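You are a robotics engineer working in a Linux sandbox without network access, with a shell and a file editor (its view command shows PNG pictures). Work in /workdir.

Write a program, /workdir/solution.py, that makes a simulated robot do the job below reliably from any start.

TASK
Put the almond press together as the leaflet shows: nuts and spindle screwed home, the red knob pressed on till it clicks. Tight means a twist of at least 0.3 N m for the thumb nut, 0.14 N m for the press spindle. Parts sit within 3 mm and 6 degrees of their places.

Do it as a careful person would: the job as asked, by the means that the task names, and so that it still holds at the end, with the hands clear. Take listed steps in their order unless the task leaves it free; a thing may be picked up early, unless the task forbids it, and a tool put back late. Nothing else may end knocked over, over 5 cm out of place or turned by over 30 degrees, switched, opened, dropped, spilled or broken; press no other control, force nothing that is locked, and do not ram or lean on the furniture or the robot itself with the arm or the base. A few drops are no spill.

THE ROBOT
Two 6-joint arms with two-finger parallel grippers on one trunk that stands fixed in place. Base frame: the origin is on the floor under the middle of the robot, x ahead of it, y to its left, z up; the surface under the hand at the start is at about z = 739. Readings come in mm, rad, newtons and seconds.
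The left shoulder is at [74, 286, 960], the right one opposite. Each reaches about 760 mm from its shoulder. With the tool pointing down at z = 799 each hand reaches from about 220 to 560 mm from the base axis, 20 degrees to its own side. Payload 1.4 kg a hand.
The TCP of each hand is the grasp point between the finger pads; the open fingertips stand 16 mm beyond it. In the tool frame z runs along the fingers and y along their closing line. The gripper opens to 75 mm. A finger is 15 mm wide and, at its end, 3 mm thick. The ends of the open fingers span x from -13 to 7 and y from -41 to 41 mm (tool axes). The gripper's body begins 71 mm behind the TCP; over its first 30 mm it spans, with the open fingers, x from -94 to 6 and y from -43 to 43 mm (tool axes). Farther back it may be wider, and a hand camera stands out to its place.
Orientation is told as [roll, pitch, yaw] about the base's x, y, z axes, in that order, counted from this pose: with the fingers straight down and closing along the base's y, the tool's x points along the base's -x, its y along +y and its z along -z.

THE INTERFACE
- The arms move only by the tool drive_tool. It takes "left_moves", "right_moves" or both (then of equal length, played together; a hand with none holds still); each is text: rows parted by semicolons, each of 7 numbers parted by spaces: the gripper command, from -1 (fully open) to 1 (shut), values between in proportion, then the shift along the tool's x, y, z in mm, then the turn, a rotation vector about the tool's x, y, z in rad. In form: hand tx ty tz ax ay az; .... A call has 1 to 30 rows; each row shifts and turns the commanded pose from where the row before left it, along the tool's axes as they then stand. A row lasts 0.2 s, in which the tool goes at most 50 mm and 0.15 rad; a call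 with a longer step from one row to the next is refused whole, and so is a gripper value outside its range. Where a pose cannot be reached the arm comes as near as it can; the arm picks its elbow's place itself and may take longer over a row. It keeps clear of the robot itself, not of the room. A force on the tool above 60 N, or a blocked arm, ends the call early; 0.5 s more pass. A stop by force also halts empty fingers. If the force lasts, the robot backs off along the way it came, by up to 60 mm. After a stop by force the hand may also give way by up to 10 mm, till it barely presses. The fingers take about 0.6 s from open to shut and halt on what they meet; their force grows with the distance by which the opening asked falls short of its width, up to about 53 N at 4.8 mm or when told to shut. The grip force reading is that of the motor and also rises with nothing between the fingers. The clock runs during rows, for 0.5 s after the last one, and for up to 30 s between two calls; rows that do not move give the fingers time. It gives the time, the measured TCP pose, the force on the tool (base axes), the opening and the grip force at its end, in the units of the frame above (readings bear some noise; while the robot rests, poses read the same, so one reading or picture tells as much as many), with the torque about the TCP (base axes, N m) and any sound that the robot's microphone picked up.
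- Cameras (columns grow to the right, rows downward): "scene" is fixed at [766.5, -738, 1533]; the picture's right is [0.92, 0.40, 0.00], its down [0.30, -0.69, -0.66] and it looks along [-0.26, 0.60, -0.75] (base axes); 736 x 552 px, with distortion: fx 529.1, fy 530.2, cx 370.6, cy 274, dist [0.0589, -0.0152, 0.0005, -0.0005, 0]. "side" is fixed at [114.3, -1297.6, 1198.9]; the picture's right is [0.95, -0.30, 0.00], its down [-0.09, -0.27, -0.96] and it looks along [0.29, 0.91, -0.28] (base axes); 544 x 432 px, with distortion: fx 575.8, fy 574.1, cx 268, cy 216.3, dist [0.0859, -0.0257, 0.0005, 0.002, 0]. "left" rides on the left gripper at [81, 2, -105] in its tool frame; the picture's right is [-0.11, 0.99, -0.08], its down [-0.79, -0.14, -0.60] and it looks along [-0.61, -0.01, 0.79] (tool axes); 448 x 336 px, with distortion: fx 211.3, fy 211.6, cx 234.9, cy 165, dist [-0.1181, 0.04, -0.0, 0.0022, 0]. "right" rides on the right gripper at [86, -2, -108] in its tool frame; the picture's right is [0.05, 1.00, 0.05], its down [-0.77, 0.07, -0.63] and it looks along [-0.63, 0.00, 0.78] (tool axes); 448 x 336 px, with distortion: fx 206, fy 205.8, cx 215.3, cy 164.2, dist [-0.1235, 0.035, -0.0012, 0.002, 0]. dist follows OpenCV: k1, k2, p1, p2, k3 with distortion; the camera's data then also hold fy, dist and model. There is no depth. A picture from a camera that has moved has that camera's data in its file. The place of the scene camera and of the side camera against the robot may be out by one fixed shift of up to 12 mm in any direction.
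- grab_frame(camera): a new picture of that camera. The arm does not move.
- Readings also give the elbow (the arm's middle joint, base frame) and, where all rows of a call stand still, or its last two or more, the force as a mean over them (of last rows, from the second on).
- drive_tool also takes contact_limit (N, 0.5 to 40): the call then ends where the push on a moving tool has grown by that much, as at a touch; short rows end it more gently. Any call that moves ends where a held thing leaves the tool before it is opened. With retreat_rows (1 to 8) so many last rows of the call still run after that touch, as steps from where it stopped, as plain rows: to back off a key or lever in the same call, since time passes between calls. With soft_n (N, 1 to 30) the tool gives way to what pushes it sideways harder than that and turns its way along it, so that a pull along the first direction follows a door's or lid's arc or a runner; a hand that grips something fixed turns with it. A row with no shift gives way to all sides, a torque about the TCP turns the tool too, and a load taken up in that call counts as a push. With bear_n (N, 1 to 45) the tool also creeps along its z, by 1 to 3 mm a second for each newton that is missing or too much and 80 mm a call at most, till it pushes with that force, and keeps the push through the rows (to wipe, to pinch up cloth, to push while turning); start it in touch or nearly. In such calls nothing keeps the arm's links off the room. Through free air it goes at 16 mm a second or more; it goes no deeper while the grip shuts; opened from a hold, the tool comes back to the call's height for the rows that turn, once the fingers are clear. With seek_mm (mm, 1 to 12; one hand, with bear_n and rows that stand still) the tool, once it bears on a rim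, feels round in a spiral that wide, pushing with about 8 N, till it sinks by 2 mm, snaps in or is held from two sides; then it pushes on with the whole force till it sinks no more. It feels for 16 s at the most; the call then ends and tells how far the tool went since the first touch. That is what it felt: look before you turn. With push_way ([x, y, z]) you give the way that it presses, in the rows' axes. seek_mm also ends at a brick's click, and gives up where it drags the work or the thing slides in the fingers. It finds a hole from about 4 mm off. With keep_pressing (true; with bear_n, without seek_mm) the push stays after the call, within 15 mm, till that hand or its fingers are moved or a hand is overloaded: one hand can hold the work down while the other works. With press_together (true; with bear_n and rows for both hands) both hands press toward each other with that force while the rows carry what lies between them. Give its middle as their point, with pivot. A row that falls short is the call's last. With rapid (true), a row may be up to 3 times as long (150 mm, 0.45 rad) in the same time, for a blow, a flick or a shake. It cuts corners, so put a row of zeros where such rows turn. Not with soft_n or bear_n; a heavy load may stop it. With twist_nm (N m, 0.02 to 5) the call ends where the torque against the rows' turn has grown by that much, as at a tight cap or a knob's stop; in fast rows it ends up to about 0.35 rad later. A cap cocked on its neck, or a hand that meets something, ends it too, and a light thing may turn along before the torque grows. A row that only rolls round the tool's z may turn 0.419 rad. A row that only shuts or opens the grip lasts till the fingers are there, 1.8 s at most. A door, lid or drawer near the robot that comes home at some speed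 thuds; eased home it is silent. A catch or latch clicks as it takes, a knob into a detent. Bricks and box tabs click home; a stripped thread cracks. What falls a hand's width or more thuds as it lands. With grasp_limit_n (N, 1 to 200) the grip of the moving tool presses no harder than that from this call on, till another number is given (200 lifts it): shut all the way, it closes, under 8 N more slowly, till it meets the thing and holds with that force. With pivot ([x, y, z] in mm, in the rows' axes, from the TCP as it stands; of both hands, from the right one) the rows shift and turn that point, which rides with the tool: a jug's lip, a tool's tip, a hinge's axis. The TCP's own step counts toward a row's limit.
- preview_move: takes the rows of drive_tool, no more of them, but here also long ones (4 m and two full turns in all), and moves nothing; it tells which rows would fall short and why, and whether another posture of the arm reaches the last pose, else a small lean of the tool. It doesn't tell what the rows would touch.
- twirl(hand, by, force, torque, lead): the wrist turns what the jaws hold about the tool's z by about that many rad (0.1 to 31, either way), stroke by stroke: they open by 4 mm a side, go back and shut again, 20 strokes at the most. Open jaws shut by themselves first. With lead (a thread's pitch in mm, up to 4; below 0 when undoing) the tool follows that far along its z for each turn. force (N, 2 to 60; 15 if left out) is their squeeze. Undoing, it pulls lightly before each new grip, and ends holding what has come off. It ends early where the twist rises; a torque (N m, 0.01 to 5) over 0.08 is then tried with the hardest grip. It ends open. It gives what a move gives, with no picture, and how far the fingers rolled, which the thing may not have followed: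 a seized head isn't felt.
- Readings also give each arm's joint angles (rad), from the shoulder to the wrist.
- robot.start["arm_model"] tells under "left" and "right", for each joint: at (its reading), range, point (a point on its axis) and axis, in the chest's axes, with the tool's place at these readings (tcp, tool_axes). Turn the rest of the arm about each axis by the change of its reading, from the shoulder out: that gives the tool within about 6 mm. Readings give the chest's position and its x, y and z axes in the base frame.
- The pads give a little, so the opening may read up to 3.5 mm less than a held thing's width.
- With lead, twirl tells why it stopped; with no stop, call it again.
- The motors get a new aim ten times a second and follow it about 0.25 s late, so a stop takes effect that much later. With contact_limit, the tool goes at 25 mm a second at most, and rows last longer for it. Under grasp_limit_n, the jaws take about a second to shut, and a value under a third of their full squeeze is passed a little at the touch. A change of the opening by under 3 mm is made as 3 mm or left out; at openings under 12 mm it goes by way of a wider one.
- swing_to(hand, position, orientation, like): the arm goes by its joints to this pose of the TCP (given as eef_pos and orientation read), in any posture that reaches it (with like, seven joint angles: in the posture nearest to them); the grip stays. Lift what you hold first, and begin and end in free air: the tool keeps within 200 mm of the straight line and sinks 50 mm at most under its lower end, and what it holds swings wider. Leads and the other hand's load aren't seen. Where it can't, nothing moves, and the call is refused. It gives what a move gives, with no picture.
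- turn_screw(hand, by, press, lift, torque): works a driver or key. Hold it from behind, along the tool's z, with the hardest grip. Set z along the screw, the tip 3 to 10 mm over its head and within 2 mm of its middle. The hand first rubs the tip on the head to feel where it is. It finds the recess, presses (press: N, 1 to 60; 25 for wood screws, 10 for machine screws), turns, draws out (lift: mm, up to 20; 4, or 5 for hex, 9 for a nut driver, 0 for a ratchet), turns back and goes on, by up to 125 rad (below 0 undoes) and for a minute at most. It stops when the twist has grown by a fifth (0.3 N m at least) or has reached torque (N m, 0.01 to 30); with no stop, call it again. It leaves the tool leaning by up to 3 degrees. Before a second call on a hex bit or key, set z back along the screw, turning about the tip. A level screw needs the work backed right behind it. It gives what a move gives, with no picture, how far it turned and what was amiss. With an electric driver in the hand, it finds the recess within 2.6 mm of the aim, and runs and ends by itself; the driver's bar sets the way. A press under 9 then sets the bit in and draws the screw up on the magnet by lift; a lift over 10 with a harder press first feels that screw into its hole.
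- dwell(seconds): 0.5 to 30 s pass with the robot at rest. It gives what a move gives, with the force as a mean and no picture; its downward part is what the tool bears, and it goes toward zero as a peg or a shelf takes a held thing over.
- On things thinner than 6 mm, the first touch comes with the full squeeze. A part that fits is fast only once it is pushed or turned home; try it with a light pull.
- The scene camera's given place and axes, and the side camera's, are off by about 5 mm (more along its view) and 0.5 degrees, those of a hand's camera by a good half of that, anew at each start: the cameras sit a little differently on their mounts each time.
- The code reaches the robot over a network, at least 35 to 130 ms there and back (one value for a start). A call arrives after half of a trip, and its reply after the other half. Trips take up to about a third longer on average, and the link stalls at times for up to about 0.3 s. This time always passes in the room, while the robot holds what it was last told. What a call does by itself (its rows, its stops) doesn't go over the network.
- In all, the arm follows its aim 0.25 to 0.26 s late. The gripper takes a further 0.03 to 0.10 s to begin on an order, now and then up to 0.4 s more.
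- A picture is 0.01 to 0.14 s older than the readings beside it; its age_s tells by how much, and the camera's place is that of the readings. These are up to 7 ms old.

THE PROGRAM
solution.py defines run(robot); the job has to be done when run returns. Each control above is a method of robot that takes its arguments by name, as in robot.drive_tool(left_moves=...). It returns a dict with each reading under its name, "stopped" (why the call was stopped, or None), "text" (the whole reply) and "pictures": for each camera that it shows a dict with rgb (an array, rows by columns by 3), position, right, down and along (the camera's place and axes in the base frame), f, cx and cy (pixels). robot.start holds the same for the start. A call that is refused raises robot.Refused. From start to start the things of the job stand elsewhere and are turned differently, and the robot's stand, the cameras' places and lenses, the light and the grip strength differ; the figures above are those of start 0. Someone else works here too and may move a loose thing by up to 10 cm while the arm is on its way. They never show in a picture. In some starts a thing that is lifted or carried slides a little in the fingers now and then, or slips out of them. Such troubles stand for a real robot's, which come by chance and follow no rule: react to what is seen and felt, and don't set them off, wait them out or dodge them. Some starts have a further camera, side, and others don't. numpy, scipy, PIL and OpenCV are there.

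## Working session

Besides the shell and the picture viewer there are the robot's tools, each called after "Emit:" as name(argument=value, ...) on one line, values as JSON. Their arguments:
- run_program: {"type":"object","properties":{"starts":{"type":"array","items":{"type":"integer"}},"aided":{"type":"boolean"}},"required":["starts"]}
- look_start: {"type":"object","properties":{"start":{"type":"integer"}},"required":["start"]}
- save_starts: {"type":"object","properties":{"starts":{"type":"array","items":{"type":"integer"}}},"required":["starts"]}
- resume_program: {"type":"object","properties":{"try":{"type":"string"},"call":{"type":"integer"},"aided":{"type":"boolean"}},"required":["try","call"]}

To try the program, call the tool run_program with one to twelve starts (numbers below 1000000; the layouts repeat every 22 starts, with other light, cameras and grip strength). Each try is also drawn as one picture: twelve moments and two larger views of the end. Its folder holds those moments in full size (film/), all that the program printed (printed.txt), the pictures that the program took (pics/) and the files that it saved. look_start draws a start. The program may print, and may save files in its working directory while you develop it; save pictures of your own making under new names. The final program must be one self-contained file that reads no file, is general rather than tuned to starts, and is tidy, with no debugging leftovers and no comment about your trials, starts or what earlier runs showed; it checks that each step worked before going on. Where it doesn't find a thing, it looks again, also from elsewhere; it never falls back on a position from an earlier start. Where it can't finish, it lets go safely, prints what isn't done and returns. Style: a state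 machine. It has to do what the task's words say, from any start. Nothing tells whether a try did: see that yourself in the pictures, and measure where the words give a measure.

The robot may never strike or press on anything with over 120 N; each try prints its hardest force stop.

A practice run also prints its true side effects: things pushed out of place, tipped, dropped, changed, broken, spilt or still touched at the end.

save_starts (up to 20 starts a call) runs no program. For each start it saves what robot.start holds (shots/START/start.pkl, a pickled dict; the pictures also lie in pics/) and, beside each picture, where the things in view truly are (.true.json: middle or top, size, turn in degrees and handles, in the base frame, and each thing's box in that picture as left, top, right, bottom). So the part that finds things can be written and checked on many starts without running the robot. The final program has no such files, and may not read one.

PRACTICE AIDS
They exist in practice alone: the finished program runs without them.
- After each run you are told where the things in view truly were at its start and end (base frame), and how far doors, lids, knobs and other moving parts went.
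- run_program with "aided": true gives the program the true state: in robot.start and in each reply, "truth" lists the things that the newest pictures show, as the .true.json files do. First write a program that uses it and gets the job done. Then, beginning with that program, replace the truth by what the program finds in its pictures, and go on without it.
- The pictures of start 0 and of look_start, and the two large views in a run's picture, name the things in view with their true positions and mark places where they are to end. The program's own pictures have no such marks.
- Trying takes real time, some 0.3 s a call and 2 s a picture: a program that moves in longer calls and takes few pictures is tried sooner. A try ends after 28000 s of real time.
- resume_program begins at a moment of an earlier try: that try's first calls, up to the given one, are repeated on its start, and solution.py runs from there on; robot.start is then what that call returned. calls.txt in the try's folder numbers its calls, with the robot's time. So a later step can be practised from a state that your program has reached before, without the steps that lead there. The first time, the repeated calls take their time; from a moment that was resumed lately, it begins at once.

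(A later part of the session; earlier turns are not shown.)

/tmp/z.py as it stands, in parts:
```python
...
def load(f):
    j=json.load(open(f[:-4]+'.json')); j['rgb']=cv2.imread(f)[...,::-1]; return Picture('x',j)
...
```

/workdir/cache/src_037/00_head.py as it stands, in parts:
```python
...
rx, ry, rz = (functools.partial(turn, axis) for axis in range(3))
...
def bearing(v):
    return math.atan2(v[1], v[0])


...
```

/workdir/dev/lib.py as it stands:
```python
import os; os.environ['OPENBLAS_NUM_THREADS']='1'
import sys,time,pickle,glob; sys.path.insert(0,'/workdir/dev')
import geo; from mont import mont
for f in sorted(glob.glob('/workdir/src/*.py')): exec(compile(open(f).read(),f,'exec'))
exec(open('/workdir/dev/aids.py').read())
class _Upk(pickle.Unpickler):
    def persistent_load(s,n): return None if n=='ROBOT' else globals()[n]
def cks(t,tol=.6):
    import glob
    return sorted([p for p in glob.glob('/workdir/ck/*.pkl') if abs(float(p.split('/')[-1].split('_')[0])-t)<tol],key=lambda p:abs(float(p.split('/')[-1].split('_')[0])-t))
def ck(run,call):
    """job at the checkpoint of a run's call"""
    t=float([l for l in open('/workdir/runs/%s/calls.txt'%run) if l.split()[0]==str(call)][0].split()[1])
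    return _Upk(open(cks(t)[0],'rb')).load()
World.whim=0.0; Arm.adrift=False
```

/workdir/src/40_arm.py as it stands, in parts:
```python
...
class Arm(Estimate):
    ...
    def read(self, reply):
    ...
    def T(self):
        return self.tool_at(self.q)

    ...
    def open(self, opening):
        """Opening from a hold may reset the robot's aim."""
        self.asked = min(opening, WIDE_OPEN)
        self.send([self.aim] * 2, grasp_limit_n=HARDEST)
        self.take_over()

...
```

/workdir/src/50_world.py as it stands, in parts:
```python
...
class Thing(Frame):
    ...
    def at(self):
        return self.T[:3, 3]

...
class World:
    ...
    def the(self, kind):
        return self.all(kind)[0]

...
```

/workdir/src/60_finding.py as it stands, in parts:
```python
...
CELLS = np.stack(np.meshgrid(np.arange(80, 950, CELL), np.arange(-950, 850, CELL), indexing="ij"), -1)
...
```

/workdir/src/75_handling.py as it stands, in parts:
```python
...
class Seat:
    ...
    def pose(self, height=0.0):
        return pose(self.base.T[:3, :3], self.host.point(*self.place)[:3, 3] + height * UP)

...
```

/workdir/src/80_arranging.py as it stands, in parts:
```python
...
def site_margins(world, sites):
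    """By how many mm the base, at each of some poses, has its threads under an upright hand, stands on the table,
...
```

Emit:
run_program(starts=[203,204,205,206,207,208,209,210,211,212])

```text
start 203: the program ran to its end; ended at 1940 s after 994 calls; force stops 0; side effects: none; picture: runs/060_start203/film.png
truly, at the start (base frame, mm): press base middle [502.0, -216.0, 833.0], turned 64.0 degrees; catch cup middle [441.0, 117.0, 753.0], turned 74.0 degrees; cup strainer middle [387.0, -603.0, 747.0], turned -143.0 degrees; drip pan middle [607.0, -15.0, 746.0], turned 62.0 degrees; sieve plate middle [703.0, -413.0, 745.0], turned -81.0 degrees; pulp basket middle [635.0, 140.0, 763.0], turned -16.0 degrees; press ram middle [543.0, 138.0, 767.0], turned 159.0 degrees; thrust cap middle [451.0, -591.0, 742.0], turned 0.0 degrees; press yoke middle [322.0, -302.0, 745.0], turned -94.0 degrees; spacer tube middle [443.0, -391.0, 789.0], turned 45.0 degrees; spacer tube middle [437.0, -452.0, 789.0], turned 133.0 degrees; press spindle middle [216.0, -469.0, 746.0], turned 157.0 degrees; press knob middle [492.0, 363.0, 743.0], turned 162.0 degrees; thumb nut middle [177.0, -568.0, 743.0], turned -132.0 degrees; thumb nut middle [376.0, -44.0, 743.0], turned -35.0 degrees; spindle holder middle [437.0, -452.0, 749.0], turned -95.0 degrees
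truly, at the end (base frame, mm): press base middle [348.0, -120.0, 833.0], turned 74.0 degrees; catch cup middle [404.0, -137.0, 774.0], turned 78.0 degrees; cup strainer middle [404.0, -136.0, 789.0], turned -127.0 degrees; drip pan middle [335.0, -116.0, 817.0], turned 76.0 degrees; sieve plate middle [316.0, -111.0, 819.0], turned 56.0 degrees; pulp basket middle [316.0, -111.0, 842.0], turned -58.0 degrees; press ram middle [316.0, -110.0, 846.0], turned 123.0 degrees; thrust cap middle [316.0, -111.0, 876.0], turned 85.0 degrees; press yoke middle [316.0, -111.0, 913.0], turned 74.0 degrees; spacer tube middle [297.0, -181.0, 854.0], turned 84.0 degrees; spacer tube middle [336.0, -40.0, 854.0], turned -158.0 degrees; press spindle middle [316.0, -111.0, 924.0], turned -82.0 degrees; press knob middle [316.0, -111.0, 960.0], turned 92.0 degrees; thumb nut middle [336.0, -41.0, 925.0], turned 160.0 degrees; thumb nut middle [296.0, -181.0, 925.0], turned 158.0 degrees; spindle holder middle [437.0, -452.0, 749.0], turned -95.0 degrees

start 204: the program ran to its end; ended at 1879 s after 1003 calls; force stops 0; side effects: none; picture: runs/060_start204/film.png
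truly, at the start (base frame, mm): press base middle [478.0, -173.0, 841.0], turned 127.0 degrees; catch cup middle [481.0, 237.0, 758.0], turned -57.0 degrees; cup strainer middle [565.0, 2.0, 752.0], turned 59.0 degrees; drip pan middle [332.0, 109.0, 751.0], turned 13.0 degrees; sieve plate middle [325.0, 290.0, 749.0], turned -169.0 degrees; pulp basket middle [482.0, 110.0, 768.0], turned -165.0 degrees; press ram middle [620.0, 137.0, 772.0], turned -65.0 degrees; thrust cap middle [392.0, -374.0, 746.0], turned -10.0 degrees; press yoke middle [464.0, -473.0, 749.0], turned 101.0 degrees; spacer tube middle [586.0, -366.0, 795.0], turned 20.0 degrees; spacer tube middle [588.0, -430.0, 795.0], turned 163.0 degrees; press spindle middle [363.0, -484.0, 750.0], turned -67.0 degrees; press knob middle [660.0, -296.0, 747.0], turned -90.0 degrees; thumb nut middle [379.0, -530.0, 747.0], turned 102.0 degrees; thumb nut middle [302.0, -390.0, 747.0], turned -47.0 degrees; spindle holder middle [588.0, -430.0, 754.0], turned -89.0 degrees
truly, at the end (base frame, mm): press base middle [376.0, -135.0, 841.0], turned 148.0 degrees; catch cup middle [411.0, -82.0, 779.0], turned -40.0 degrees; cup strainer middle [411.0, -82.0, 795.0], turned 47.0 degrees; drip pan middle [367.0, -147.0, 824.0], turned 148.0 degrees; sieve plate middle [357.0, -164.0, 827.0], turned 169.0 degrees; pulp basket middle [358.0, -164.0, 851.0], turned 164.0 degrees; press ram middle [357.0, -164.0, 855.0], turned -87.0 degrees; thrust cap middle [357.0, -164.0, 886.0], turned 27.0 degrees; press yoke middle [357.0, -164.0, 926.0], turned 147.0 degrees; spacer tube middle [423.0, -205.0, 864.0], turned 43.0 degrees; spacer tube middle [293.0, -122.0, 864.0], turned -152.0 degrees; press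 spindle middle [357.0, -164.0, 937.0], turned -100.0 degrees; press knob middle [357.0, -164.0, 975.0], turned -63.0 degrees; thumb nut middle [422.0, -205.0, 938.0], turned 5.0 degrees; thumb nut middle [293.0, -123.0, 938.0], turned -130.0 degrees

start 205: the program ran to its end; ended at 1936 s after 994 calls; force stops 0; side effects: none; picture: runs/060_start205/film.png
truly, at the start (base frame, mm): press base middle [422.0, -145.0, 843.0], turned -152.0 degrees; catch cup middle [316.0, 21.0, 758.0], turned 145.0 degrees; cup strainer middle [301.0, 95.0, 752.0], turned 62.0 degrees; drip pan middle [461.0, 81.0, 751.0], turned -180.0 degrees; sieve plate middle [235.0, 239.0, 750.0], turned -132.0 degrees; pulp basket middle [585.0, 23.0, 769.0], turned -44.0 degrees; press ram middle [426.0, 276.0, 773.0], turned -153.0 degrees; thrust cap middle [412.0, -545.0, 746.0], turned 127.0 degrees; press yoke middle [392.0, -416.0, 750.0], turned -154.0 degrees; spacer tube middle [596.0, -303.0, 797.0], turned -83.0 degrees; spacer tube middle [585.0, -367.0, 797.0], turned 131.0 degrees; press spindle middle [709.0, -238.0, 751.0], turned 53.0 degrees; press knob middle [763.0, -310.0, 747.0], turned 25.0 degrees; thumb nut middle [265.0, -177.0, 748.0], turned -162.0 degrees; thumb nut middle [303.0, -346.0, 748.0], turned -73.0 degrees; spindle holder middle [585.0, -367.0, 754.0], turned -100.0 degrees
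truly, at the end (base frame, mm): press base middle [359.0, -124.0, 843.0], turned -145.0 degrees; catch cup middle [323.0, -74.0, 780.0], turned 151.0 degrees; cup strainer middle [323.0, -74.0, 796.0], turned 67.0 degrees; drip pan middle [368.0, -135.0, 826.0], turned -145.0 degrees; sieve plate middle [379.0, -151.0, 828.0], turned -116.0 degrees; pulp basket middle [379.0, -151.0, 853.0], turned -39.0 degrees; press ram middle [378.0, -151.0, 857.0], turned 153.0 degrees; thrust cap middle [378.0, -152.0, 889.0], turned -167.0 degrees; press yoke middle [378.0, -152.0, 929.0], turned -145.0 degrees; spacer tube middle [317.0, -197.0, 866.0], turned -56.0 degrees; spacer tube middle [443.0, -107.0, 866.0], turned 147.0 degrees; press spindle middle [378.0, -152.0, 940.0], turned -140.0 degrees; press knob middle [378.0, -152.0, 978.0], turned 57.0 degrees; thumb nut middle [316.0, -197.0, 941.0], turned 3.0 degrees; thumb nut middle [442.0, -107.0, 941.0], turned 176.0 degrees; spindle holder middle [584.0, -366.0, 754.0], turned -100.0 degrees

start 206: the program ran to its end; ended at 1974 s after 1024 calls; force stops 0; side effects: none; picture: runs/060_start206/film.png
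truly, at the start (base frame, mm): press base middle [620.0, 189.0, 833.0], turned 90.0 degrees; catch cup middle [477.0, 330.0, 751.0], turned 51.0 degrees; cup strainer middle [176.0, 527.0, 745.0], turned -36.0 degrees; drip pan middle [387.0, 190.0, 744.0], turned -51.0 degrees; sieve plate middle [372.0, -44.0, 742.0], turned -152.0 degrees; pulp basket middle [407.0, 592.0, 761.0], turned 108.0 degrees; press ram middle [428.0, 452.0, 765.0], turned -6.0 degrees; thrust cap middle [376.0, -174.0, 739.0], turned -179.0 degrees; press yoke middle [503.0, -145.0, 742.0], turned 124.0 degrees; spacer tube middle [579.0, 3.0, 788.0], turned 140.0 degrees; spacer tube middle [593.0, -58.0, 788.0], turned 139.0 degrees; press spindle middle [476.0, 29.0, 743.0], turned -110.0 degrees; press knob middle [416.0, -246.0, 740.0], turned -3.0 degrees; thumb nut middle [411.0, 21.0, 741.0], turned -141.0 degrees; thumb nut middle [277.0, 531.0, 741.0], turned -37.0 degrees; spindle holder middle [593.0, -58.0, 747.0], turned -77.0 degrees
truly, at the end (base frame, mm): press base middle [429.0, 167.0, 833.0], turned 86.0 degrees; catch cup middle [489.0, 162.0, 772.0], turned 16.0 degrees; cup strainer middle [490.0, 162.0, 788.0], turned -81.0 degrees; drip pan middle [414.0, 168.0, 816.0], turned 85.0 degrees; sieve plate middle [395.0, 169.0, 819.0], turned -147.0 degrees; pulp basket middle [394.0, 169.0, 843.0], turned 24.0 degrees; press ram middle [395.0, 169.0, 846.0], turned -51.0 degrees; thrust cap middle [396.0, 169.0, 877.0], turned -143.0 degrees; press yoke middle [396.0, 170.0, 917.0], turned 85.0 degrees; spacer tube middle [402.0, 244.0, 856.0], turned 163.0 degrees; spacer tube middle [389.0, 94.0, 856.0], turned 161.0 degrees; press spindle middle [396.0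, 170.0, 927.0], turned 150.0 degrees; press knob middle [396.0, 170.0, 965.0], turned 32.0 degrees; thumb nut middle [390.0, 94.0, 928.0], turned 85.0 degrees; thumb nut middle [401.0, 244.0, 928.0], turned -2.0 degrees; almond press leaflet middle [621.0, 543.0, 873.0], turned -78.0 degrees

start 207: the program ran to its end; ended at 2369 s after 1258 calls; force stops 0; side effects: none; picture: runs/060_start207/film.png
truly, at the start (base frame, mm): press base middle [457.0, 120.0, 835.0], turned -24.0 degrees; catch cup middle [671.0, 268.0, 755.0], turned -177.0 degrees; cup strainer middle [578.0, 31.0, 750.0], turned 22.0 degrees; drip pan middle [568.0, 340.0, 749.0], turned 84.0 degrees; sieve plate middle [427.0, 485.0, 747.0], turned -22.0 degrees; pulp basket middle [321.0, 185.0, 765.0], turned 167.0 degrees; press ram middle [418.0, 598.0, 769.0], turned -12.0 degrees; thrust cap middle [274.0, 51.0, 744.0], turned 140.0 degrees; press yoke middle [364.0, -396.0, 747.0], turned -139.0 degrees; spacer tube middle [523.0, -74.0, 791.0], turned -64.0 degrees; spacer tube middle [482.0, -120.0, 791.0], turned 162.0 degrees; press spindle middle [486.0, -265.0, 748.0], turned 23.0 degrees; press knob middle [573.0, -228.0, 745.0], turned 10.0 degrees; thumb nut middle [333.0, -223.0, 745.0], turned 153.0 degrees; thumb nut middle [689.0, 406.0, 745.0], turned -98.0 degrees; spindle holder middle [482.0, -120.0, 751.0], turned -132.0 degrees
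truly, at the end (base frame, mm): press base middle [364.0, 163.0, 835.0], turned -44.0 degrees; catch cup middle [323.0, 121.0, 776.0], turned -100.0 degrees; cup strainer middle [324.0, 122.0, 791.0], turned 48.0 degrees; drip pan middle [373.0, 173.0, 819.0], turned -45.0 degrees; sieve plate middle [387.0, 185.0, 821.0], turned -37.0 degrees; pulp basket middle [386.0, 186.0, 844.0], turned -172.0 degrees; press ram middle [387.0, 186.0, 848.0], turned -47.0 degrees; thrust cap middle [387.0, 186.0, 878.0], turned -153.0 degrees; press yoke middle [387.0, 186.0, 916.0], turned -45.0 degrees; spacer tube middle [440.0, 135.0, 857.0], turned -46.0 degrees; spacer tube middle [335.0, 237.0, 857.0], turned -172.0 degrees; press spindle middle [387.0, 186.0, 927.0], turned -82.0 degrees; press knob middle [387.0, 186.0, 963.0], turned 56.0 degrees; thumb nut middle [334.0, 237.0, 928.0], turned 70.0 degrees; thumb nut middle [440.0, 135.0, 928.0], turned 98.0 degrees

start 208: the program ran to its end; ended at 2056 s after 1101 calls; force stops 0; side effects: none; picture: runs/060_start208/film.png
truly, at the start (base frame, mm): press base middle [500.0, 118.0, 846.0], turned -100.0 degrees; catch cup middle [325.0, 264.0, 764.0], turned 45.0 degrees; cup strainer middle [375.0, -239.0, 758.0], turned 44.0 degrees; drip pan middle [455.0, 328.0, 757.0], turned 174.0 degrees; sieve plate middle [316.0, 605.0, 756.0], turned 13.0 degrees; pulp basket middle [479.0, 557.0, 775.0], turned -84.0 degrees; press ram middle [600.0, 364.0, 779.0], turned -97.0 degrees; thrust cap middle [330.0, -283.0, 753.0], turned -172.0 degrees; press yoke middle [486.0, -29.0, 756.0], turned 174.0 degrees; spacer tube middle [516.0, -143.0, 801.0], turned 49.0 degrees; spacer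 tube middle [494.0, -202.0, 801.0], turned 106.0 degrees; press spindle middle [593.0, -223.0, 757.0], turned -164.0 degrees; press knob middle [632.0, -300.0, 754.0], turned -3.0 degrees; thumb nut middle [284.0, 382.0, 754.0], turned 166.0 degrees; thumb nut middle [328.0, -111.0, 754.0], turned -40.0 degrees; spindle holder middle [494.0, -202.0, 760.0], turned -110.0 degrees
truly, at the end (base frame, mm): press base middle [377.0, 160.0, 846.0], turned -104.0 degrees; catch cup middle [320.0, 174.0, 785.0], turned 83.0 degrees; cup strainer middle [321.0, 174.0, 801.0], turned 70.0 degrees; drip pan middle [390.0, 156.0, 830.0], turned -103.0 degrees; sieve plate middle [409.0, 151.0, 832.0], turned -62.0 degrees; pulp basket middle [409.0, 151.0, 855.0], turned 175.0 degrees; press ram middle [410.0, 151.0, 859.0], turned -130.0 degrees; thrust cap middle [411.0, 152.0, 890.0], turned -166.0 degrees; press yoke middle [411.0, 152.0, 929.0], turned 76.0 degrees; spacer tube middle [428.0, 225.0, 868.0], turned 88.0 degrees; spacer tube middle [393.0, 79.0, 868.0], turned 142.0 degrees; press spindle middle [411.0, 152.0, 940.0], turned 159.0 degrees; press knob middle [411.0, 152.0, 977.0], turned 34.0 degrees; thumb nut middle [428.0, 225.0, 940.0], turned 6.0 degrees; thumb nut middle [392.0, 79.0, 940.0], turned -78.0 degrees; spindle holder middle [494.0, -202.0, 760.0], turned -110.0 degrees

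start 209: the program ran to its end; ended at 1924 s after 1028 calls; force stops 0; side effects: none; picture: runs/060_start209/film.png
truly, at the start (base frame, mm): press base middle [486.0, -118.0, 846.0], turned -83.0 degrees; catch cup middle [330.0, -133.0, 767.0], turned -158.0 degrees; cup strainer middle [658.0, -458.0, 761.0], turned 29.0 degrees; drip pan middle [540.0, 177.0, 760.0], turned 140.0 degrees; sieve plate middle [356.0, -475.0, 758.0], turned -16.0 degrees; pulp basket middle [544.0, 371.0, 777.0], turned 176.0 degrees; press ram middle [713.0, -124.0, 780.0], turned -141.0 degrees; thrust cap middle [467.0, -463.0, 755.0], turned 152.0 degrees; press yoke middle [558.0, -399.0, 758.0], turned -88.0 degrees; spacer tube middle [710.0, -220.0, 802.0], turned -51.0 degrees; spacer tube middle [698.0, -280.0, 802.0], turned -171.0 degrees; press spindle middle [414.0, -400.0, 759.0], turned 178.0 degrees; press knob middle [349.0, 209.0, 756.0], turned 74.0 degrees; thumb nut middle [430.0, 11.0, 757.0], turned -27.0 degrees; thumb nut middle [322.0, -279.0, 757.0], turned -20.0 degrees
truly, at the end (base frame, mm): press base middle [370.0, -142.0, 846.0], turned -79.0 degrees; catch cup middle [313.0, -152.0, 787.0], turned -177.0 degrees; cup strainer middle [314.0, -152.0, 802.0], turned 93.0 degrees; drip pan middle [384.0, -140.0, 830.0], turned -80.0 degrees; sieve plate middle [403.0, -135.0, 832.0], turned 45.0 degrees; pulp basket middle [402.0, -135.0, 855.0], turned 115.0 degrees; press ram middle [402.0, -135.0, 859.0], turned -130.0 degrees; thrust cap middle [402.0, -136.0, 889.0], turned -157.0 degrees; press yoke middle [403.0, -136.0, 927.0], turned 101.0 degrees; spacer tube middle [416.0, -207.0, 868.0], turned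 -51.0 degrees; spacer tube middle [389.0, -65.0, 868.0], turned -129.0 degrees; press spindle middle [403.0, -136.0, 937.0], turned 170.0 degrees; press knob middle [403.0, -136.0, 974.0], turned 34.0 degrees; thumb nut middle [416.0, -208.0, 938.0], turned 127.0 degrees; thumb nut middle [389.0, -64.0, 938.0], turned 81.0 degrees

start 210: the program ran to its end; ended at 2060 s after 1103 calls; force stops 0; side effects: none; picture: runs/060_start210/film.png
truly, at the start (base frame, mm): press base middle [478.0, 155.0, 841.0], turned -89.0 degrees; catch cup middle [535.0, 572.0, 760.0], turned -179.0 degrees; cup strainer middle [321.0, 157.0, 754.0], turned 180.0 degrees; drip pan middle [353.0, 306.0, 753.0], turned 84.0 degrees; sieve plate middle [657.0, 48.0, 752.0], turned 85.0 degrees; pulp basket middle [596.0, 470.0, 770.0], turned -153.0 degrees; press ram middle [529.0, 404.0, 774.0], turned 80.0 degrees; thrust cap middle [438.0, -314.0, 748.0], turned -44.0 degrees; press yoke middle [429.0, -161.0, 752.0], turned -11.0 degrees; spacer tube middle [585.0, -60.0, 796.0], turned -38.0 degrees; spacer tube middle [596.0, -121.0, 796.0], turned -88.0 degrees; press spindle middle [716.0, -62.0, 752.0], turned 142.0 degrees; press knob middle [338.0, 489.0, 749.0], turned 167.0 degrees; thumb nut middle [400.0, -74.0, 750.0], turned -26.0 degrees; thumb nut middle [306.0, 75.0, 750.0], turned 145.0 degrees; spindle holder middle [596.0, -121.0, 756.0], turned -80.0 degrees
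truly, at the end (base frame, mm): press base middle [397.0, 231.0, 841.0], turned -107.0 degrees; catch cup middle [340.0, 249.0, 781.0], turned 135.0 degrees; cup strainer middle [341.0, 249.0, 796.0], turned 144.0 degrees; drip pan middle [410.0, 228.0, 825.0], turned -107.0 degrees; sieve plate middle [429.0, 222.0, 827.0], turned 88.0 degrees; pulp basket middle [428.0, 223.0, 850.0], turned -141.0 degrees; press ram middle [428.0, 222.0, 854.0], turned 42.0 degrees; thrust cap middle [428.0, 223.0, 885.0], turned 21.0 degrees; press yoke middle [429.0, 221.0, 923.0], turned 73.0 degrees; spacer tube middle [451.0, 293.0, 863.0], turned 11.0 degrees; spacer tube middle [408.0, 151.0, 863.0], turned -56.0 degrees; press spindle middle [429.0, 221.0, 934.0], turned -149.0 degrees; press knob middle [429.0, 221.0, 970.0], turned 111.0 degrees; thumb nut middle [450.0, 293.0, 934.0], turned -156.0 degrees; thumb nut middle [407.0, 151.0, 934.0], turned -17.0 degrees

start 211: the program ran to its end; ended at 2529 s after 1346 calls; force stops 0; side effects: none; picture: runs/060_start211/film.png
truly, at the start (base frame, mm): press base middle [516.0, 257.0, 841.0], turned 8.0 degrees; catch cup middle [258.0, 151.0, 759.0], turned 2.0 degrees; cup strainer middle [165.0, 466.0, 753.0], turned -96.0 degrees; drip pan middle [503.0, 455.0, 752.0], turned -122.0 degrees; sieve plate middle [516.0, -200.0, 750.0], turned -147.0 degrees; pulp basket middle [292.0, 511.0, 769.0], turned -119.0 degrees; press ram middle [283.0, 334.0, 773.0], turned 155.0 degrees; thrust cap middle [306.0, 249.0, 747.0], turned 7.0 degrees; press yoke middle [378.0, 118.0, 750.0], turned -92.0 degrees; spacer tube middle [627.0, 14.0, 796.0], turned -58.0 degrees; spacer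 tube middle [613.0, -47.0, 796.0], turned 98.0 degrees; press spindle middle [483.0, -109.0, 751.0], turned -99.0 degrees; press knob middle [389.0, 667.0, 748.0], turned 100.0 degrees; thumb nut middle [292.0, 93.0, 748.0], turned -61.0 degrees; thumb nut middle [307.0, -24.0, 748.0], turned 70.0 degrees
truly, at the end (base frame, mm): press base middle [309.0, 112.0, 841.0], turned -27.0 degrees; catch cup middle [283.0, 58.0, 780.0], turned -4.0 degrees; cup strainer middle [282.0, 58.0, 796.0], turned 77.0 degrees; drip pan middle [316.0, 125.0, 825.0], turned -25.0 degrees; sieve plate middle [325.0, 143.0, 827.0], turned -90.0 degrees; pulp basket middle [323.0, 144.0, 851.0], turned 136.0 degrees; press ram middle [324.0, 143.0, 855.0], turned 89.0 degrees; thrust cap middle [324.0, 143.0, 886.0], turned 30.0 degrees; press yoke middle [325.0, 142.0, 925.0], turned 153.0 degrees; spacer tube middle [393.0, 109.0, 864.0], turned -27.0 degrees; spacer tube middle [257.0, 177.0, 864.0], turned 143.0 degrees; press spindle middle [325.0, 142.0, 936.0], turned -120.0 degrees; press knob middle [325.0, 142.0, 974.0], turned 23.0 degrees; thumb nut middle [392.0, 109.0, 937.0], turned 76.0 degrees; thumb nut middle [257.0, 176.0, 937.0], turned -40.0 degrees

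start 212: the program ran to its end; ended at 669 s after 292 calls; force stops 0; side effects: none; picture: runs/060_start212/film.png
truly, at the start (base frame, mm): press base middle [534.0, 154.0, 848.0], turned -102.0 degrees; catch cup middle [344.0, 265.0, 764.0], turned -4.0 degrees; cup strainer middle [406.0, 390.0, 758.0], turned -103.0 degrees; drip pan middle [512.0, 359.0, 757.0], turned -89.0 degrees; sieve plate middle [490.0, -233.0, 756.0], turned 52.0 degrees; pulp basket middle [434.0, 591.0, 775.0], turned 82.0 degrees; press ram middle [629.0, 406.0, 779.0], turned 148.0 degrees; thrust cap middle [402.0, -8.0, 752.0], turned -139.0 degrees; press yoke middle [511.0, -77.0, 756.0], turned 95.0 degrees; spacer tube middle [622.0, -52.0, 802.0], turned -106.0 degrees; spacer tube middle [607.0, -115.0, 802.0], turned 110.0 degrees; press spindle middle [675.0, 33.0, 756.0], turned 124.0 degrees; press knob middle [480.0, 452.0, 753.0], turned 101.0 degrees; thumb nut middle [514.0, -340.0, 754.0], turned 142.0 degrees; thumb nut middle [318.0, -318.0, 754.0], turned -13.0 degrees
truly, at the end (base frame, mm): press base middle [441.0, 271.0, 848.0], turned -125.0 degrees; catch cup middle [356.0, -97.0, 764.0], turned -31.0 degrees; cup strainer middle [330.0, 639.0, 758.0], turned -49.0 degrees; drip pan middle [542.0, 522.0, 757.0], turned 9.0 degrees; sieve plate middle [490.0, -233.0, 756.0], turned 52.0 degrees; pulp basket middle [434.0, 591.0, 775.0], turned 82.0 degrees; press ram middle [629.0, 406.0, 779.0], turned 148.0 degrees; thrust cap middle [402.0, -8.0, 752.0], turned -139.0 degrees; press yoke middle [511.0, -77.0, 756.0], turned 95.0 degrees; spacer tube middle [622.0, -52.0, 802.0], turned -106.0 degrees; spacer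 tube middle [607.0, -115.0, 802.0], turned 110.0 degrees; press spindle middle [675.0, 33.0, 757.0], turned 123.0 degrees; press knob middle [338.0, 39.0, 753.0], turned 16.0 degrees; thumb nut middle [514.0, -340.0, 754.0], turned 142.0 degrees; thumb nut middle [318.0, -318.0, 754.0], turned -13.0 degrees
Not fitted: cup, strainer, pan, sieve, basket, ram, cap, tube, tube, yoke, nut, nut, spindle, knob. Last trouble: there is no place for the base within reach.
```

```bash
cd /workdir; cat src/80_arranging.py
```

```text
# ---------------------------------------------------------------- making room and bringing things within reach

FINISHED_PRESS = [*SHAPES["base"][:2], Round(MESH, 49, BLOCK_Z, 135, at=(0, AXIS_Y)),
                  box(GREEN, (-94, 94), (AXIS_Y - 16, AXIS_Y + 16), (BLOCK_Z, ROD_Z)),
                  Round(STEEL, 14, ROD_Z, 265, at=(0, AXIS_Y))]
THREADS = np.array([(0, AXIS_Y, 0), (-ROD_X, AXIS_Y, 0), (ROD_X, AXIS_Y, 0)])
BASE_CORNERS = np.array([(x, y, 0) for x in (-95, 95) for y in (-95, 95)])
ELBOW_ROOM = np.vstack([BASE_CORNERS, [(x, -168, 0) for x in (-15, 15)]])  # with the hand that brings the cup


def site_margins(world, sites):
    """By how many mm the base, at each of some poses, has its threads under an upright hand, stands on the table,
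    and keeps off the robot's stand."""
    threads, corners, room = (apply(sites, world.size * points) for points in (THREADS, BASE_CORNERS, ELBOW_ROOM))
    reach = np.array([arm.reach(threads) for arm in world.arms.values()])
    turnable = np.minimum([395, 430, 430] - reach, reach - 200).max(0)
    return np.array([turnable.min(-1), world.top.inside(corners).min(-1) + 48, room[..., 0].min(-1) - 175])


def off_line(points, a, b):
    """Level distance of points from the line between two others."""
    points, way = (points - a)[..., :2], (b - a)[:2]
    return norm(points - np.clip(points @ way / (way @ way), 0, 1)[..., None] * way)


def lane_gaps(base, sites, points):
    """How near the base comes to some points, by stage of its straight way and by site."""
    places = apply(inv(base.T), points)[:, :2]
    ways = np.linspace(0, 1, 12)[:, None, None] * apply(inv(base.T), sites[:, :3, 3])[:, :2]
    return abs(places - ways[:, :, None]).max(-1) - 95 * base.scale.value[0]


def choose_site(world, stuck=()):
    """Where the base is best drawn to, and the parts that are in its way. Those that are `stuck` have to stay."""
    base = world.the("base")
    begun, built_up = world.the("cup").seat, any(tube.seat for tube in world.all("tube"))
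    if built_up or (begun and site_margins(world, base.T).min() > -25):
        return base.T, []
    spots = CELLS[::3, ::3].reshape(-1, 2)
    sites = pose(base.T[:3, :3], np.column_stack([spots, np.full(len(spots), base.at[2])]))
    sites = np.concatenate([some[site_margins(world, some).min(0) > least]
                            for some, least in ((base.T[None], 0), (sites, 15))])
    threads, ways = apply(sites, THREADS), norm(sites[:, :3, 3] - base.at)
    far_reach = np.max([arm.reach(threads[:, 0]) for arm in world.arms.values()], axis=0)
    costs, in_way = 0.003 * ways + 3.0 * (ways > 0) + 0.012 * np.maximum(far_reach - 440, 0), {}
    costs += np.maximum([60, 48, 35] - site_margins(world, sites).T, 0) @ [0.025, 0.05, 0.03]
    for thing in world.known():
        if thing.kind not in ("base", "tube") and not thing.seat:
            skin = thing.body().skin()
            gaps = lane_gaps(base, sites, skin).min(-1)
            blocks = (gaps < np.minimum(gaps[0] - 1, 22)).any(0)
            if thing.kind in HOLDS and thing not in stuck:
                arm = min(world.arms.values(), key=lambda arm: arm.reach(skin).min())
                under_arm = off_line(threads, SHOULDER[arm.side], thing.at).min(-1) < np.where(ways > 0, 105, 85)
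                costs += blocks + 0.5 * np.clip(1 - gaps[-1] / 70, 0, 1) + 6 * under_arm * (arm.reach(skin).min() > 660)
                in_way[thing] = blocks
            else:
                costs += 30 * blocks + 2 * np.clip(1 - gaps[-1] / 90, 0, 1)
    if not len(costs) or costs.min() > 30:
        raise Trouble("there is no place for the base within reach")
    return sites[costs.argmin()], [thing for thing, blocks in in_way.items() if blocks[costs.argmin()]]


def free_places(world, thing, arms, site, count):
    """Poses on the table for a thing, in reach, with room about them and off the base's way; and their drawbacks."""
    base, cells = world.the("base"), CELLS[:140:2, ::2]
    points = np.column_stack([cells.reshape(-1, 2), np.full(cells[..., 0].size, world.level + 8)])
    others = [other.body() for other in world.known() if other is not thing]
    room = np.min([lane_gaps(base, site[None], points).min((0, 1)) - 10, world.top.inside(points) + 20,
                   points[:, 0] - 160, *(other.distance(points) for other in others)], axis=0)
    handy = np.any([abs(arm.reach(points) - 400) < 150 for arm in arms], axis=0)
    spots = world.rng.permutation(points[(room > 35) & handy])[:12 * count]
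    places = pose(rz(world.rng.uniform(0, 2 * PI, len(spots))), spots - 8 * UP) @ resting(thing.kind)
    index = np.rint((apply(places, thing.body(np.eye(4)).skin())[..., :2] - cells[0, 0]) / (2 * CELL)).astype(int)
    gaps = room[np.ravel_multi_index(index.T, cells.shape[:2], mode="clip")].min(0)
    order = np.argsort(-np.minimum(gaps, 45), kind="stable")[:count]
    order = order[gaps[order] > 15]
    drawbacks = 20 / np.clip(gaps, 1, 80) + 0.0005 * norm(spots - thing.at) + 0.003 * np.maximum(abs(spots[:, 1]), 500)
    return places[order], drawbacks[order]


def spare_places(arm):
    """Poses at which the held thing may be got rid of."""
    return free_places(arm.world, arm.held, [arm], arm.world.the("base").T, 300)[0]


def plan_relay(world, ways, site, seat=None):
    """A plan to take a thing, and a pose to set it down at from which it can go on to its seat; or None."""
    thing, takers = ways.thing, [arm for arm, efforts in zip(ways.arms, ways.taking) if efforts.min() < np.inf]
    count = 30 if len(ways.turns) > 1 else 40 if thing.kind == "pan" else 400
    places, drawbacks = free_places(world, thing, takers, site, count)
    if not len(places):
        return None
    there = ways.efforts(places[:, None] @ ways.turns, 35, [Body(FINISHED_PRESS, site, world.size)]).min(2)
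    bringing = (ways.taking.min(1)[:, None] + there).min((0, 2))
    onward = (there + (ways.fitting(seat)[:, None] if seat else 0)).min((0, 2))
    best = (bringing + np.minimum(onward, 30 + 0.01 * norm(places[:, :3, 3] - site[:3, 3])) + drawbacks).argmin()
    plan = ways.plan(there[:, best])
    return plan and (plan, places[best])


def handles(world):
    """Grips on the base's pins and rods: the tool's pose in its frame, the width held, and how readily it tips."""
    size = world.size
    for toward, tilt in () if world.the("cup").seat else itertools.product((-PI / 2, PI / 2), TILTS):
        yield grip_pose(size * np.array([0, -18.9, BLOCK_Z + 0.7]), toward, tilt), 34.2, 0.0
    for rod, toward, tilt, height in itertools.product(THREADS[1:], ALL_ROUND, TILTS, (6, 25, 45, 65, 85)):
        yield grip_pose(size * (rod + (BLOCK_Z + height) * UP), toward, tilt), 7.6, 2.5 + 0.06 * height


def cramped(arm, poses):
    """Whether the aim, which runs ahead of a hand that pulls inward, would put its camera into the robot's stand."""
    aims = np.nan_to_num(arm.solve(poses)) + [0, 0, 0.05, 0.3, 0, 0]
    return STAND.distance((arm.tool_at(aims) @ arm.camera.value)[:, :3, 3]) < 45


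def plan_drag(world, site):
    """The arm, the grip, its width, the room above it and where the base gets to: its site or part of the way."""
    base, plans = world.the("base"), []
    poses, widths, drawbacks = (np.array(column) for column in zip(*handles(world)))
    way = gap(base.T, site)
    for arm, width in itertools.product(world.arms.values(), set(widths)):
        rise, some = 30 if width > 20 else 70, poses[widths == width]
        taking = drawbacks[widths == width] + effort(Space(arm, alone=True), base.T @ some, rise, width + 18)
        for share in (share for share in (1, 0.75, 0.55, 0.35) if share == 1 or share * norm(way) > 50):
            end = nudge(base.T, share * way)
            space = Space(arm, but=[base], extra=[base.body(end)], alone=True)
            costs = taking + effort(space, end @ some, rise, width + 18) + 2 * cramped(arm, end @ some)
            plans.append((costs.min() + (share < 1) + 2 * (1 - share), arm, some[costs.argmin()], width, rise, end))
    cost, *plan = min(plans, key=lambda plan: plan[0])
    if cost == np.inf:
        raise Trouble("neither hand can take hold of the base")
    return plan


def haul(arm, end):
    """Slides the gripped base along. Lest it tip, the pull is aimed at its foot, and steps are short while it lags."""
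    world, base, pull, length = arm.world, arm.world.the("base"), 3.0, 5.0
    grip, height = inv(base.T) @ arm.T, arm.T[2, 3]
    for _ in range(25):
        way, level = gap(base.T, end) * [1, 1, 0, 0, 0, 1], pose((base.T @ grip)[:3, :3], [*arm.T[:2, 3], height])
        if arm.T[2, 3] > height + 12:
            arm.follow(arm.line(level, 15.0), wrench=np.zeros(6))
            break
        if norm(way[:3]) < 12:
            break
        along, length = unit(way[:3]), min(length, norm(way[:3]) - 4)
        goal = nudge(level, np.array([*length * along, 0, 0, np.clip(way[5], -0.003 * length, 0.003 * length)]))
        torque = np.cross((world.level - height) / 1000 * UP, pull * along)
        arm.follow(arm.line(goal, 30.0), wrench=np.array([*pull * (along - 0.2 * UP), *torque]))
        moved = gap(level, arm.T) * [1, 1, 0, 0, 0, 0]
        lag = length - moved[:3] @ along
        pull = min(pull + 0.3 * max(lag + 3, 0), 14.5)
        length = np.clip(length * (2 if lag < 2 else 1 if lag < 5 else 0.5), 5, 45)
        base.correct(moved)
        if norm(moved) > 6:
            base.loosen(base.play(arm.T[:3, 3], flat(2, 0.15)))
            measure(world, ["scene"], [base])
    arm.relax()


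def drag(world, site):
    """Draws the base over the table toward its site."""
    base = world.the("base")
    arm, grip, width, rise, end = plan_drag(world, site)
    make_way(arm)
    arm.asked = WIDE_OPEN
    travel(arm, arm.solve(shift(z=rise) @ base.T @ grip))
    if still_there(world, arm.side, base):
        arm.asked = width + 18
        grasp(arm, base.T @ grip, rise - 8, width * world.size, HARDEST)
        haul(arm, end)
        arm.open(width + 18)
        withdraw(arm, rise)
        if still_there(world, arm.side, base):
            return
    search(world, base)
```

View /workdir/runs/060_start212/film.png

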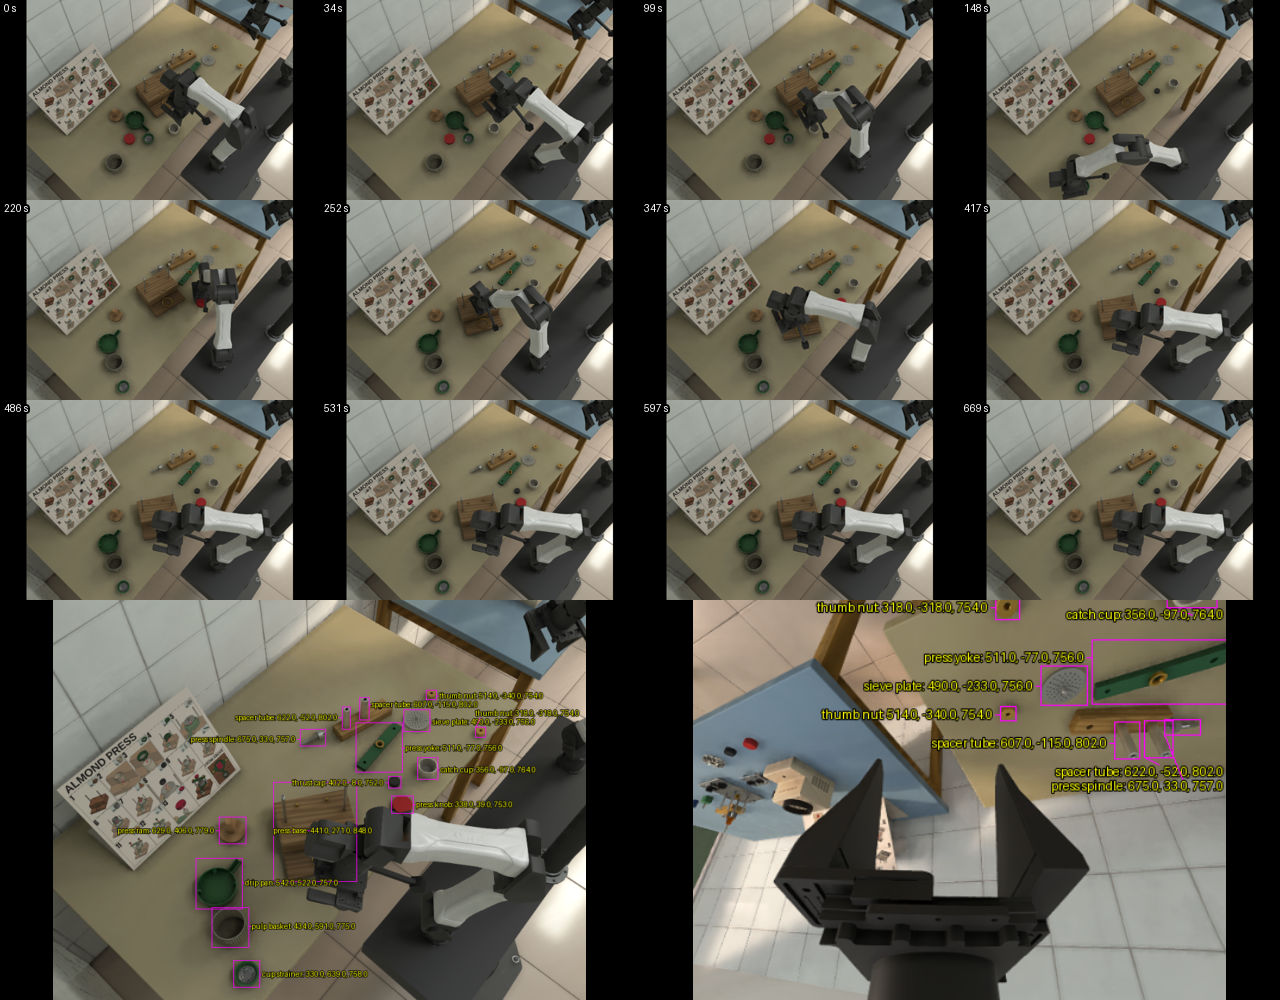

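```bash
cd /workdir && ls cache/d*.pkl | sed 's/cache.d//;s/.pkl//' | sort -n | tr '\n' ' '; cat dev/t_site.py; cat dev/t_plan.py; awk '$2>225' runs/060_start212/calls.txt | awk '{printf "%s:%d%s ", $1,$2,substr($4,1,1)}'
```

```text
0 1 2 3 4 5 6 7 8 9 10 11 12 13 14 15 16 17 18 19 91 94 95 96 104 107 110 112 114 115 116 117 118 119 122 124 125 126 127 160 166 168 190 330 331 332 333 334 335 336 337 338 339 340 341 342 343 344 345 346 347 348 349 350 351 exec(open('/workdir/dev/lib.py').read())
for i in list(range(20))+[95,117]:
    w=pickle.load(open(f'/workdir/cache/d{i}.pkl','rb'))[0]; s,way=choose_site(w); b=w.the('base')
    reach=np.array([a.reach(apply(s,w.size*THREADS)) for a in w.arms.values()])
    print(i,'yaw %.0f'%np.degrees(bearing(b.T[:3,0])),b.at[:2].round(),'->',s[:2,3].round(),site_margins(w,s).round(),reach.min(0).round(),[t.kind for t in way])
"""Dry run of the planners on the surveyed layouts. SEED=n: also shifts two loose parts as the co-worker might."""
exec(open('/workdir/dev/lib.py').read()); exec(open('/workdir/dev/plot.py').read())
SEED=int(os.environ.get('SEED',0))
def jostle(w,t,rng):
    for _ in range(200):
        T=nudge(t.T,np.array([*rng.uniform(40,100)*heading(rng.uniform(0,7)),0,0,rng.uniform(-.4,.4)])); sk=t.body(T).skin()
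        far=min(a.reach(T[:3,3]) for a in w.arms.values())
        if w.top.inside(sk).min()>10 and far<700 and all(o.body().distance(sk).min()>15 for o in w.known() if o is not t): t.put(w.table,T,flat(1)); return
for i in map(int,sys.argv[1:]):
    w=pickle.load(open(f'/workdir/cache/d{i}.pkl','rb'))[0]; t0=time.time(); out=[]; stuck=[]
    w.rng=rng=np.random.default_rng(SEED*1000+i); base=w.the('base'); bad=False
    moved=rng.choice(14,2,replace=False) if SEED else []
    def room():
        for n in range(14):
            site,way=choose_site(w,stuck)
            for t in way:
                r=plan_relay(w,Grips(w,t),site)
                if r: out.append('~%s'%t.kind[:3]); t.put(w.table,r[1],flat(1)); break
            else:
                if way: stuck.extend(way); out.append('STUCK'+str([t.kind for t in way])); continue
                if norm(site[:3,3]-base.at)==0: return site
                arm,grip,width,rise,end=plan_drag(w,site); out.append('D%s%.0f'%(arm.side[0],width))
                base.put(w.table,nudge(end,rng.normal(0,1,6)*[6,6,0,0,0,.1]*bool(SEED)),flat(1))
        raise Trouble('restless')
    try:
        for k,(kind,host,place,depth) in enumerate(STEPS):
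            seat=Seat(w,kind,host,place,depth); t=next(t for t in w.all(kind) if not t.seat); s=''
            if k in moved and kind!='tube' and t.found: jostle(w,t,rng)
            for n in range(10 if t.found else 0):
                site=room()
                g=Grips(w,t); f=g.fitting(seat); p=g.plan(f)
                if p: s+='!%.1f'%p.cost if p.cost>4 else ''; break
                if f.min()==np.inf: raise Trouble('NOFIT '+kind)
                r=plan_relay(w,g,site,seat)
                h=None if g.plan() else hindrance(w,t)
                if h: r=plan_relay(w,Grips(w,h),site)
                if not r:
                    p=best_pull(w,g); s+='R'; t.put(w.table,p.outcome,flat(1)); continue
                s+='~'+h.kind[:3] if h else '>'; (h or t).put(w.table,r[1],flat(1))
            else:
                if t.found: raise Trouble('endless %s %s'%(kind,s))
            if s: out.append(kind[:3]+s)
            t.put(base,seat.pose(),flat(1)); t.seat=seat; t.found=True
    except (Trouble,ValueError) as e:
        out.append('TROUBLE %s'%e); pickle.dump(w,open(f'/workdir/cache/bad{i}_{SEED}.pkl','wb')); cv2.imwrite(f'/workdir/v/bad{i}_{SEED}.png',topdown(w,[],.4)[...,::-1])
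    print(i,SEED,'%.0fs'%(time.time()-t0),base.at[:2].round(),' '.join(out),flush=True)
101:230d 102:231g 103:232d 104:235d 105:236d 106:238d 107:239d 108:241d 109:242d 110:242g 111:244d 112:244g 113:246d 114:246g 115:249d 116:249g 117:252d 118:252g 119:255d 120:255s 121:256s 122:257d 123:258s 124:259s 125:260s 126:264d 127:264g 128:268d 129:268g 130:273d 131:273g 132:280s 133:281s 134:281s 135:286d 136:286g 137:291d 138:291g 139:295d 140:295g 141:302s 142:303s 143:303s 144:307d 145:307g 146:311d 147:311g 148:317d 149:317g 150:323s 151:324s 152:324s 153:329d 154:329g 155:334d 156:334g 157:339d 158:339g 159:345s 160:346s 161:346s 162:350d 163:350g 164:355d 165:355g 166:361d 167:361g 168:367s 169:368s 170:369s 171:373d 172:373g 173:377d 174:377g 175:382d 176:382g 177:388s 178:389s 179:390s 180:395d 181:395g 182:400d 183:400g 184:404d 185:404g 186:411s 187:412s 188:412s 189:417d 190:417g 191:421d 192:421g 193:427d 194:427g 195:433s 196:434s 197:435s 198:439d 199:439g 200:444d 201:444g 202:449d 203:449g 204:455s 205:456s 206:457s 207:461d 208:461g 209:466d 210:466g 211:471d 212:472g 213:478s 214:479s 215:480s 216:485d 217:485g 218:490d 219:490g 220:495d 221:495g 222:501s 223:502s 224:503s 225:507d 226:507g 227:512d 228:512g 229:517d 230:517g 231:524s 232:524s 233:525s 234:530d 235:530g 236:535d 237:535g 238:540d 239:540g 240:546s 241:547s 242:547s 243:552d 244:552g 245:557d 246:557g 247:563d 248:563g 249:569s 250:570s 251:571s 252:576d 253:576g 254:581d 255:581g 256:586d 257:586g 258:592s 259:593s 260:594s 261:597d 262:597g 263:601d 264:601g 265:606d 266:606g 267:612s 268:613s 269:614s 270:618d 271:618g 272:623d 273:623g 274:629d 275:629g 276:635s 277:636s 278:637s 279:642d 280:642g 281:647d 282:647g 283:653d 284:653g 285:659s 286:660s 287:661s 288:662s 289:663s 290:663s 291:664s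 292:669d 
```

```bash
cd /workdir && cat > dev/t_yaw.py <<'EOF'
"""best achievable site margin by layout and by base yaw (relative to the start's)"""
exec(open('/workdir/dev/lib.py').read())
for i in map(int,sys.argv[1:]):
    w=pickle.load(open(f'/workdir/cache/d{i}.pkl','rb'))[0]; b=w.the('base'); y0=bearing(b.T[:3,0]); out=[]
    spots=CELLS[::3,::3].reshape(-1,2)
    for d in range(-60,61,15):
        sites=pose(rz(y0+np.radians(d)),np.column_stack([spots,np.full(len(spots),b.at[2])])); m=site_margins(w,sites).min(0)
        out.append('%3.0f/%-3d'%(m.max(),(m>15).sum()))
    print(i,'L%-2d'%(i%22),'yaw %4.0f near %3.0f %3.0f size %.2f'%(np.degrees(y0),w.top.near,np.degrees(w.top.yaw),w.size),' '.join(out))
EOF
python3 dev/t_yaw.py 14 124 168 190 $(seq 330 351)
```

```text
14 L14 yaw -102 near 290   1 size 1.03  16/4    10/0     9/0    18/7    27/33   32/79   23/25   14/0     8/0  
124 L14 yaw -102 near 290   2 size 1.03  16/6    14/0    12/0    17/7    30/33   31/71   28/30   17/5    13/0  
168 L14 yaw -102 near 285   1 size 1.03  16/5    13/0    11/0    19/11   29/42   31/69   27/28   15/2    11/0  
190 L14 yaw -102 near 285   2 size 1.03  19/11   11/0    15/0    21/9    26/41   31/69   27/31   21/9    14/0  
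330 L0  yaw -166 near 230   4 size 1.01  70/298  60/233  52/204  47/215  49/187  45/167  45/137  43/132  39/104
331 L1  yaw   79 near 265 -15 size 1.01  56/124  65/156  71/219  89/313  94/383  94/325  92/250  81/189  70/150
332 L2  yaw  172 near 250   6 size 0.97  89/373  76/280  70/199  54/163  47/157  54/190  55/132  47/121  52/108
333 L3  yaw -110 near 245  -1 size 0.97  52/218  50/175  45/157  49/172  47/170  41/125  42/121  51/166  46/157
334 L4  yaw  -89 near 195   7 size 0.99  54/234  57/201  53/169  41/133  39/141  42/134  54/173  56/207  53/234
335 L5  yaw   64 near 255 -14 size 0.98  52/137  57/141  61/190  74/238  81/344  97/423  97/377  87/276  76/217
336 L6  yaw  127 near 235   6 size 1.03  91/317  97/405  96/464  83/336  66/222  53/153  44/113  41/115  51/145
337 L7  yaw -152 near 215   9 size 1.03  58/196  50/165  46/168  46/156  42/127  40/108  37/99   42/94   40/114
338 L8  yaw   90 near 235  13 size 1.01  66/163  76/210  89/263  96/350  91/446  97/445  89/336  76/255  65/178
339 L9  yaw  -24 near 210 -12 size 0.98  39/98   46/107  51/119  58/114  54/145  54/177  49/156  49/159  64/199
340 L10 yaw -100 near 235   3 size 1.00  52/197  47/163  48/166  49/159  47/131  47/136  49/125  50/152  46/163
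341 L11 yaw  -83 near 260   1 size 0.98  32/75   35/85   41/116  40/102  40/102  42/117  36/88   32/72   36/92 
342 L12 yaw  -89 near 280   7 size 0.99  45/81   41/68   47/67   39/59   38/68   40/61   46/71   45/72   42/70 
343 L13 yaw    8 near 225  12 size 1.01  34/72   40/56   40/81   47/97   50/138  50/142  55/155  70/196  79/274
344 L14 yaw -102 near 290   2 size 1.04  16/7    14/0    11/0    18/7    30/33   30/70   28/29   17/4    12/0  
345 L15 yaw  -53 near 235   7 size 1.03  36/72   36/98   36/106  39/90   42/85   38/97   47/112  48/143  49/188
346 L16 yaw  -76 near 245   9 size 0.99  42/50   40/37   27/27   27/41   29/47   37/40   42/44   43/48   44/56 
347 L17 yaw  -53 near 280  11 size 1.04  39/41   31/46   30/48   38/43   42/56   39/61   45/69   48/83   42/93 
348 L18 yaw -172 near 175  13 size 0.98  78/293  71/217  61/188  55/180  52/184  53/170  45/136  50/134  47/118
349 L19 yaw -152 near 250  10 size 0.98  66/213  59/170  52/172  54/170  49/127  54/102  48/82   43/66   40/86 
350 L20 yaw    2 near 225   8 size 0.96  45/134  46/132  48/129  50/155  50/210  58/230  64/242  72/291  81/347
351 L21 yaw   87 near 240   0 size 1.03  55/176  61/235  67/286  80/379  90/449  86/353  71/248  64/194  52/140
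```

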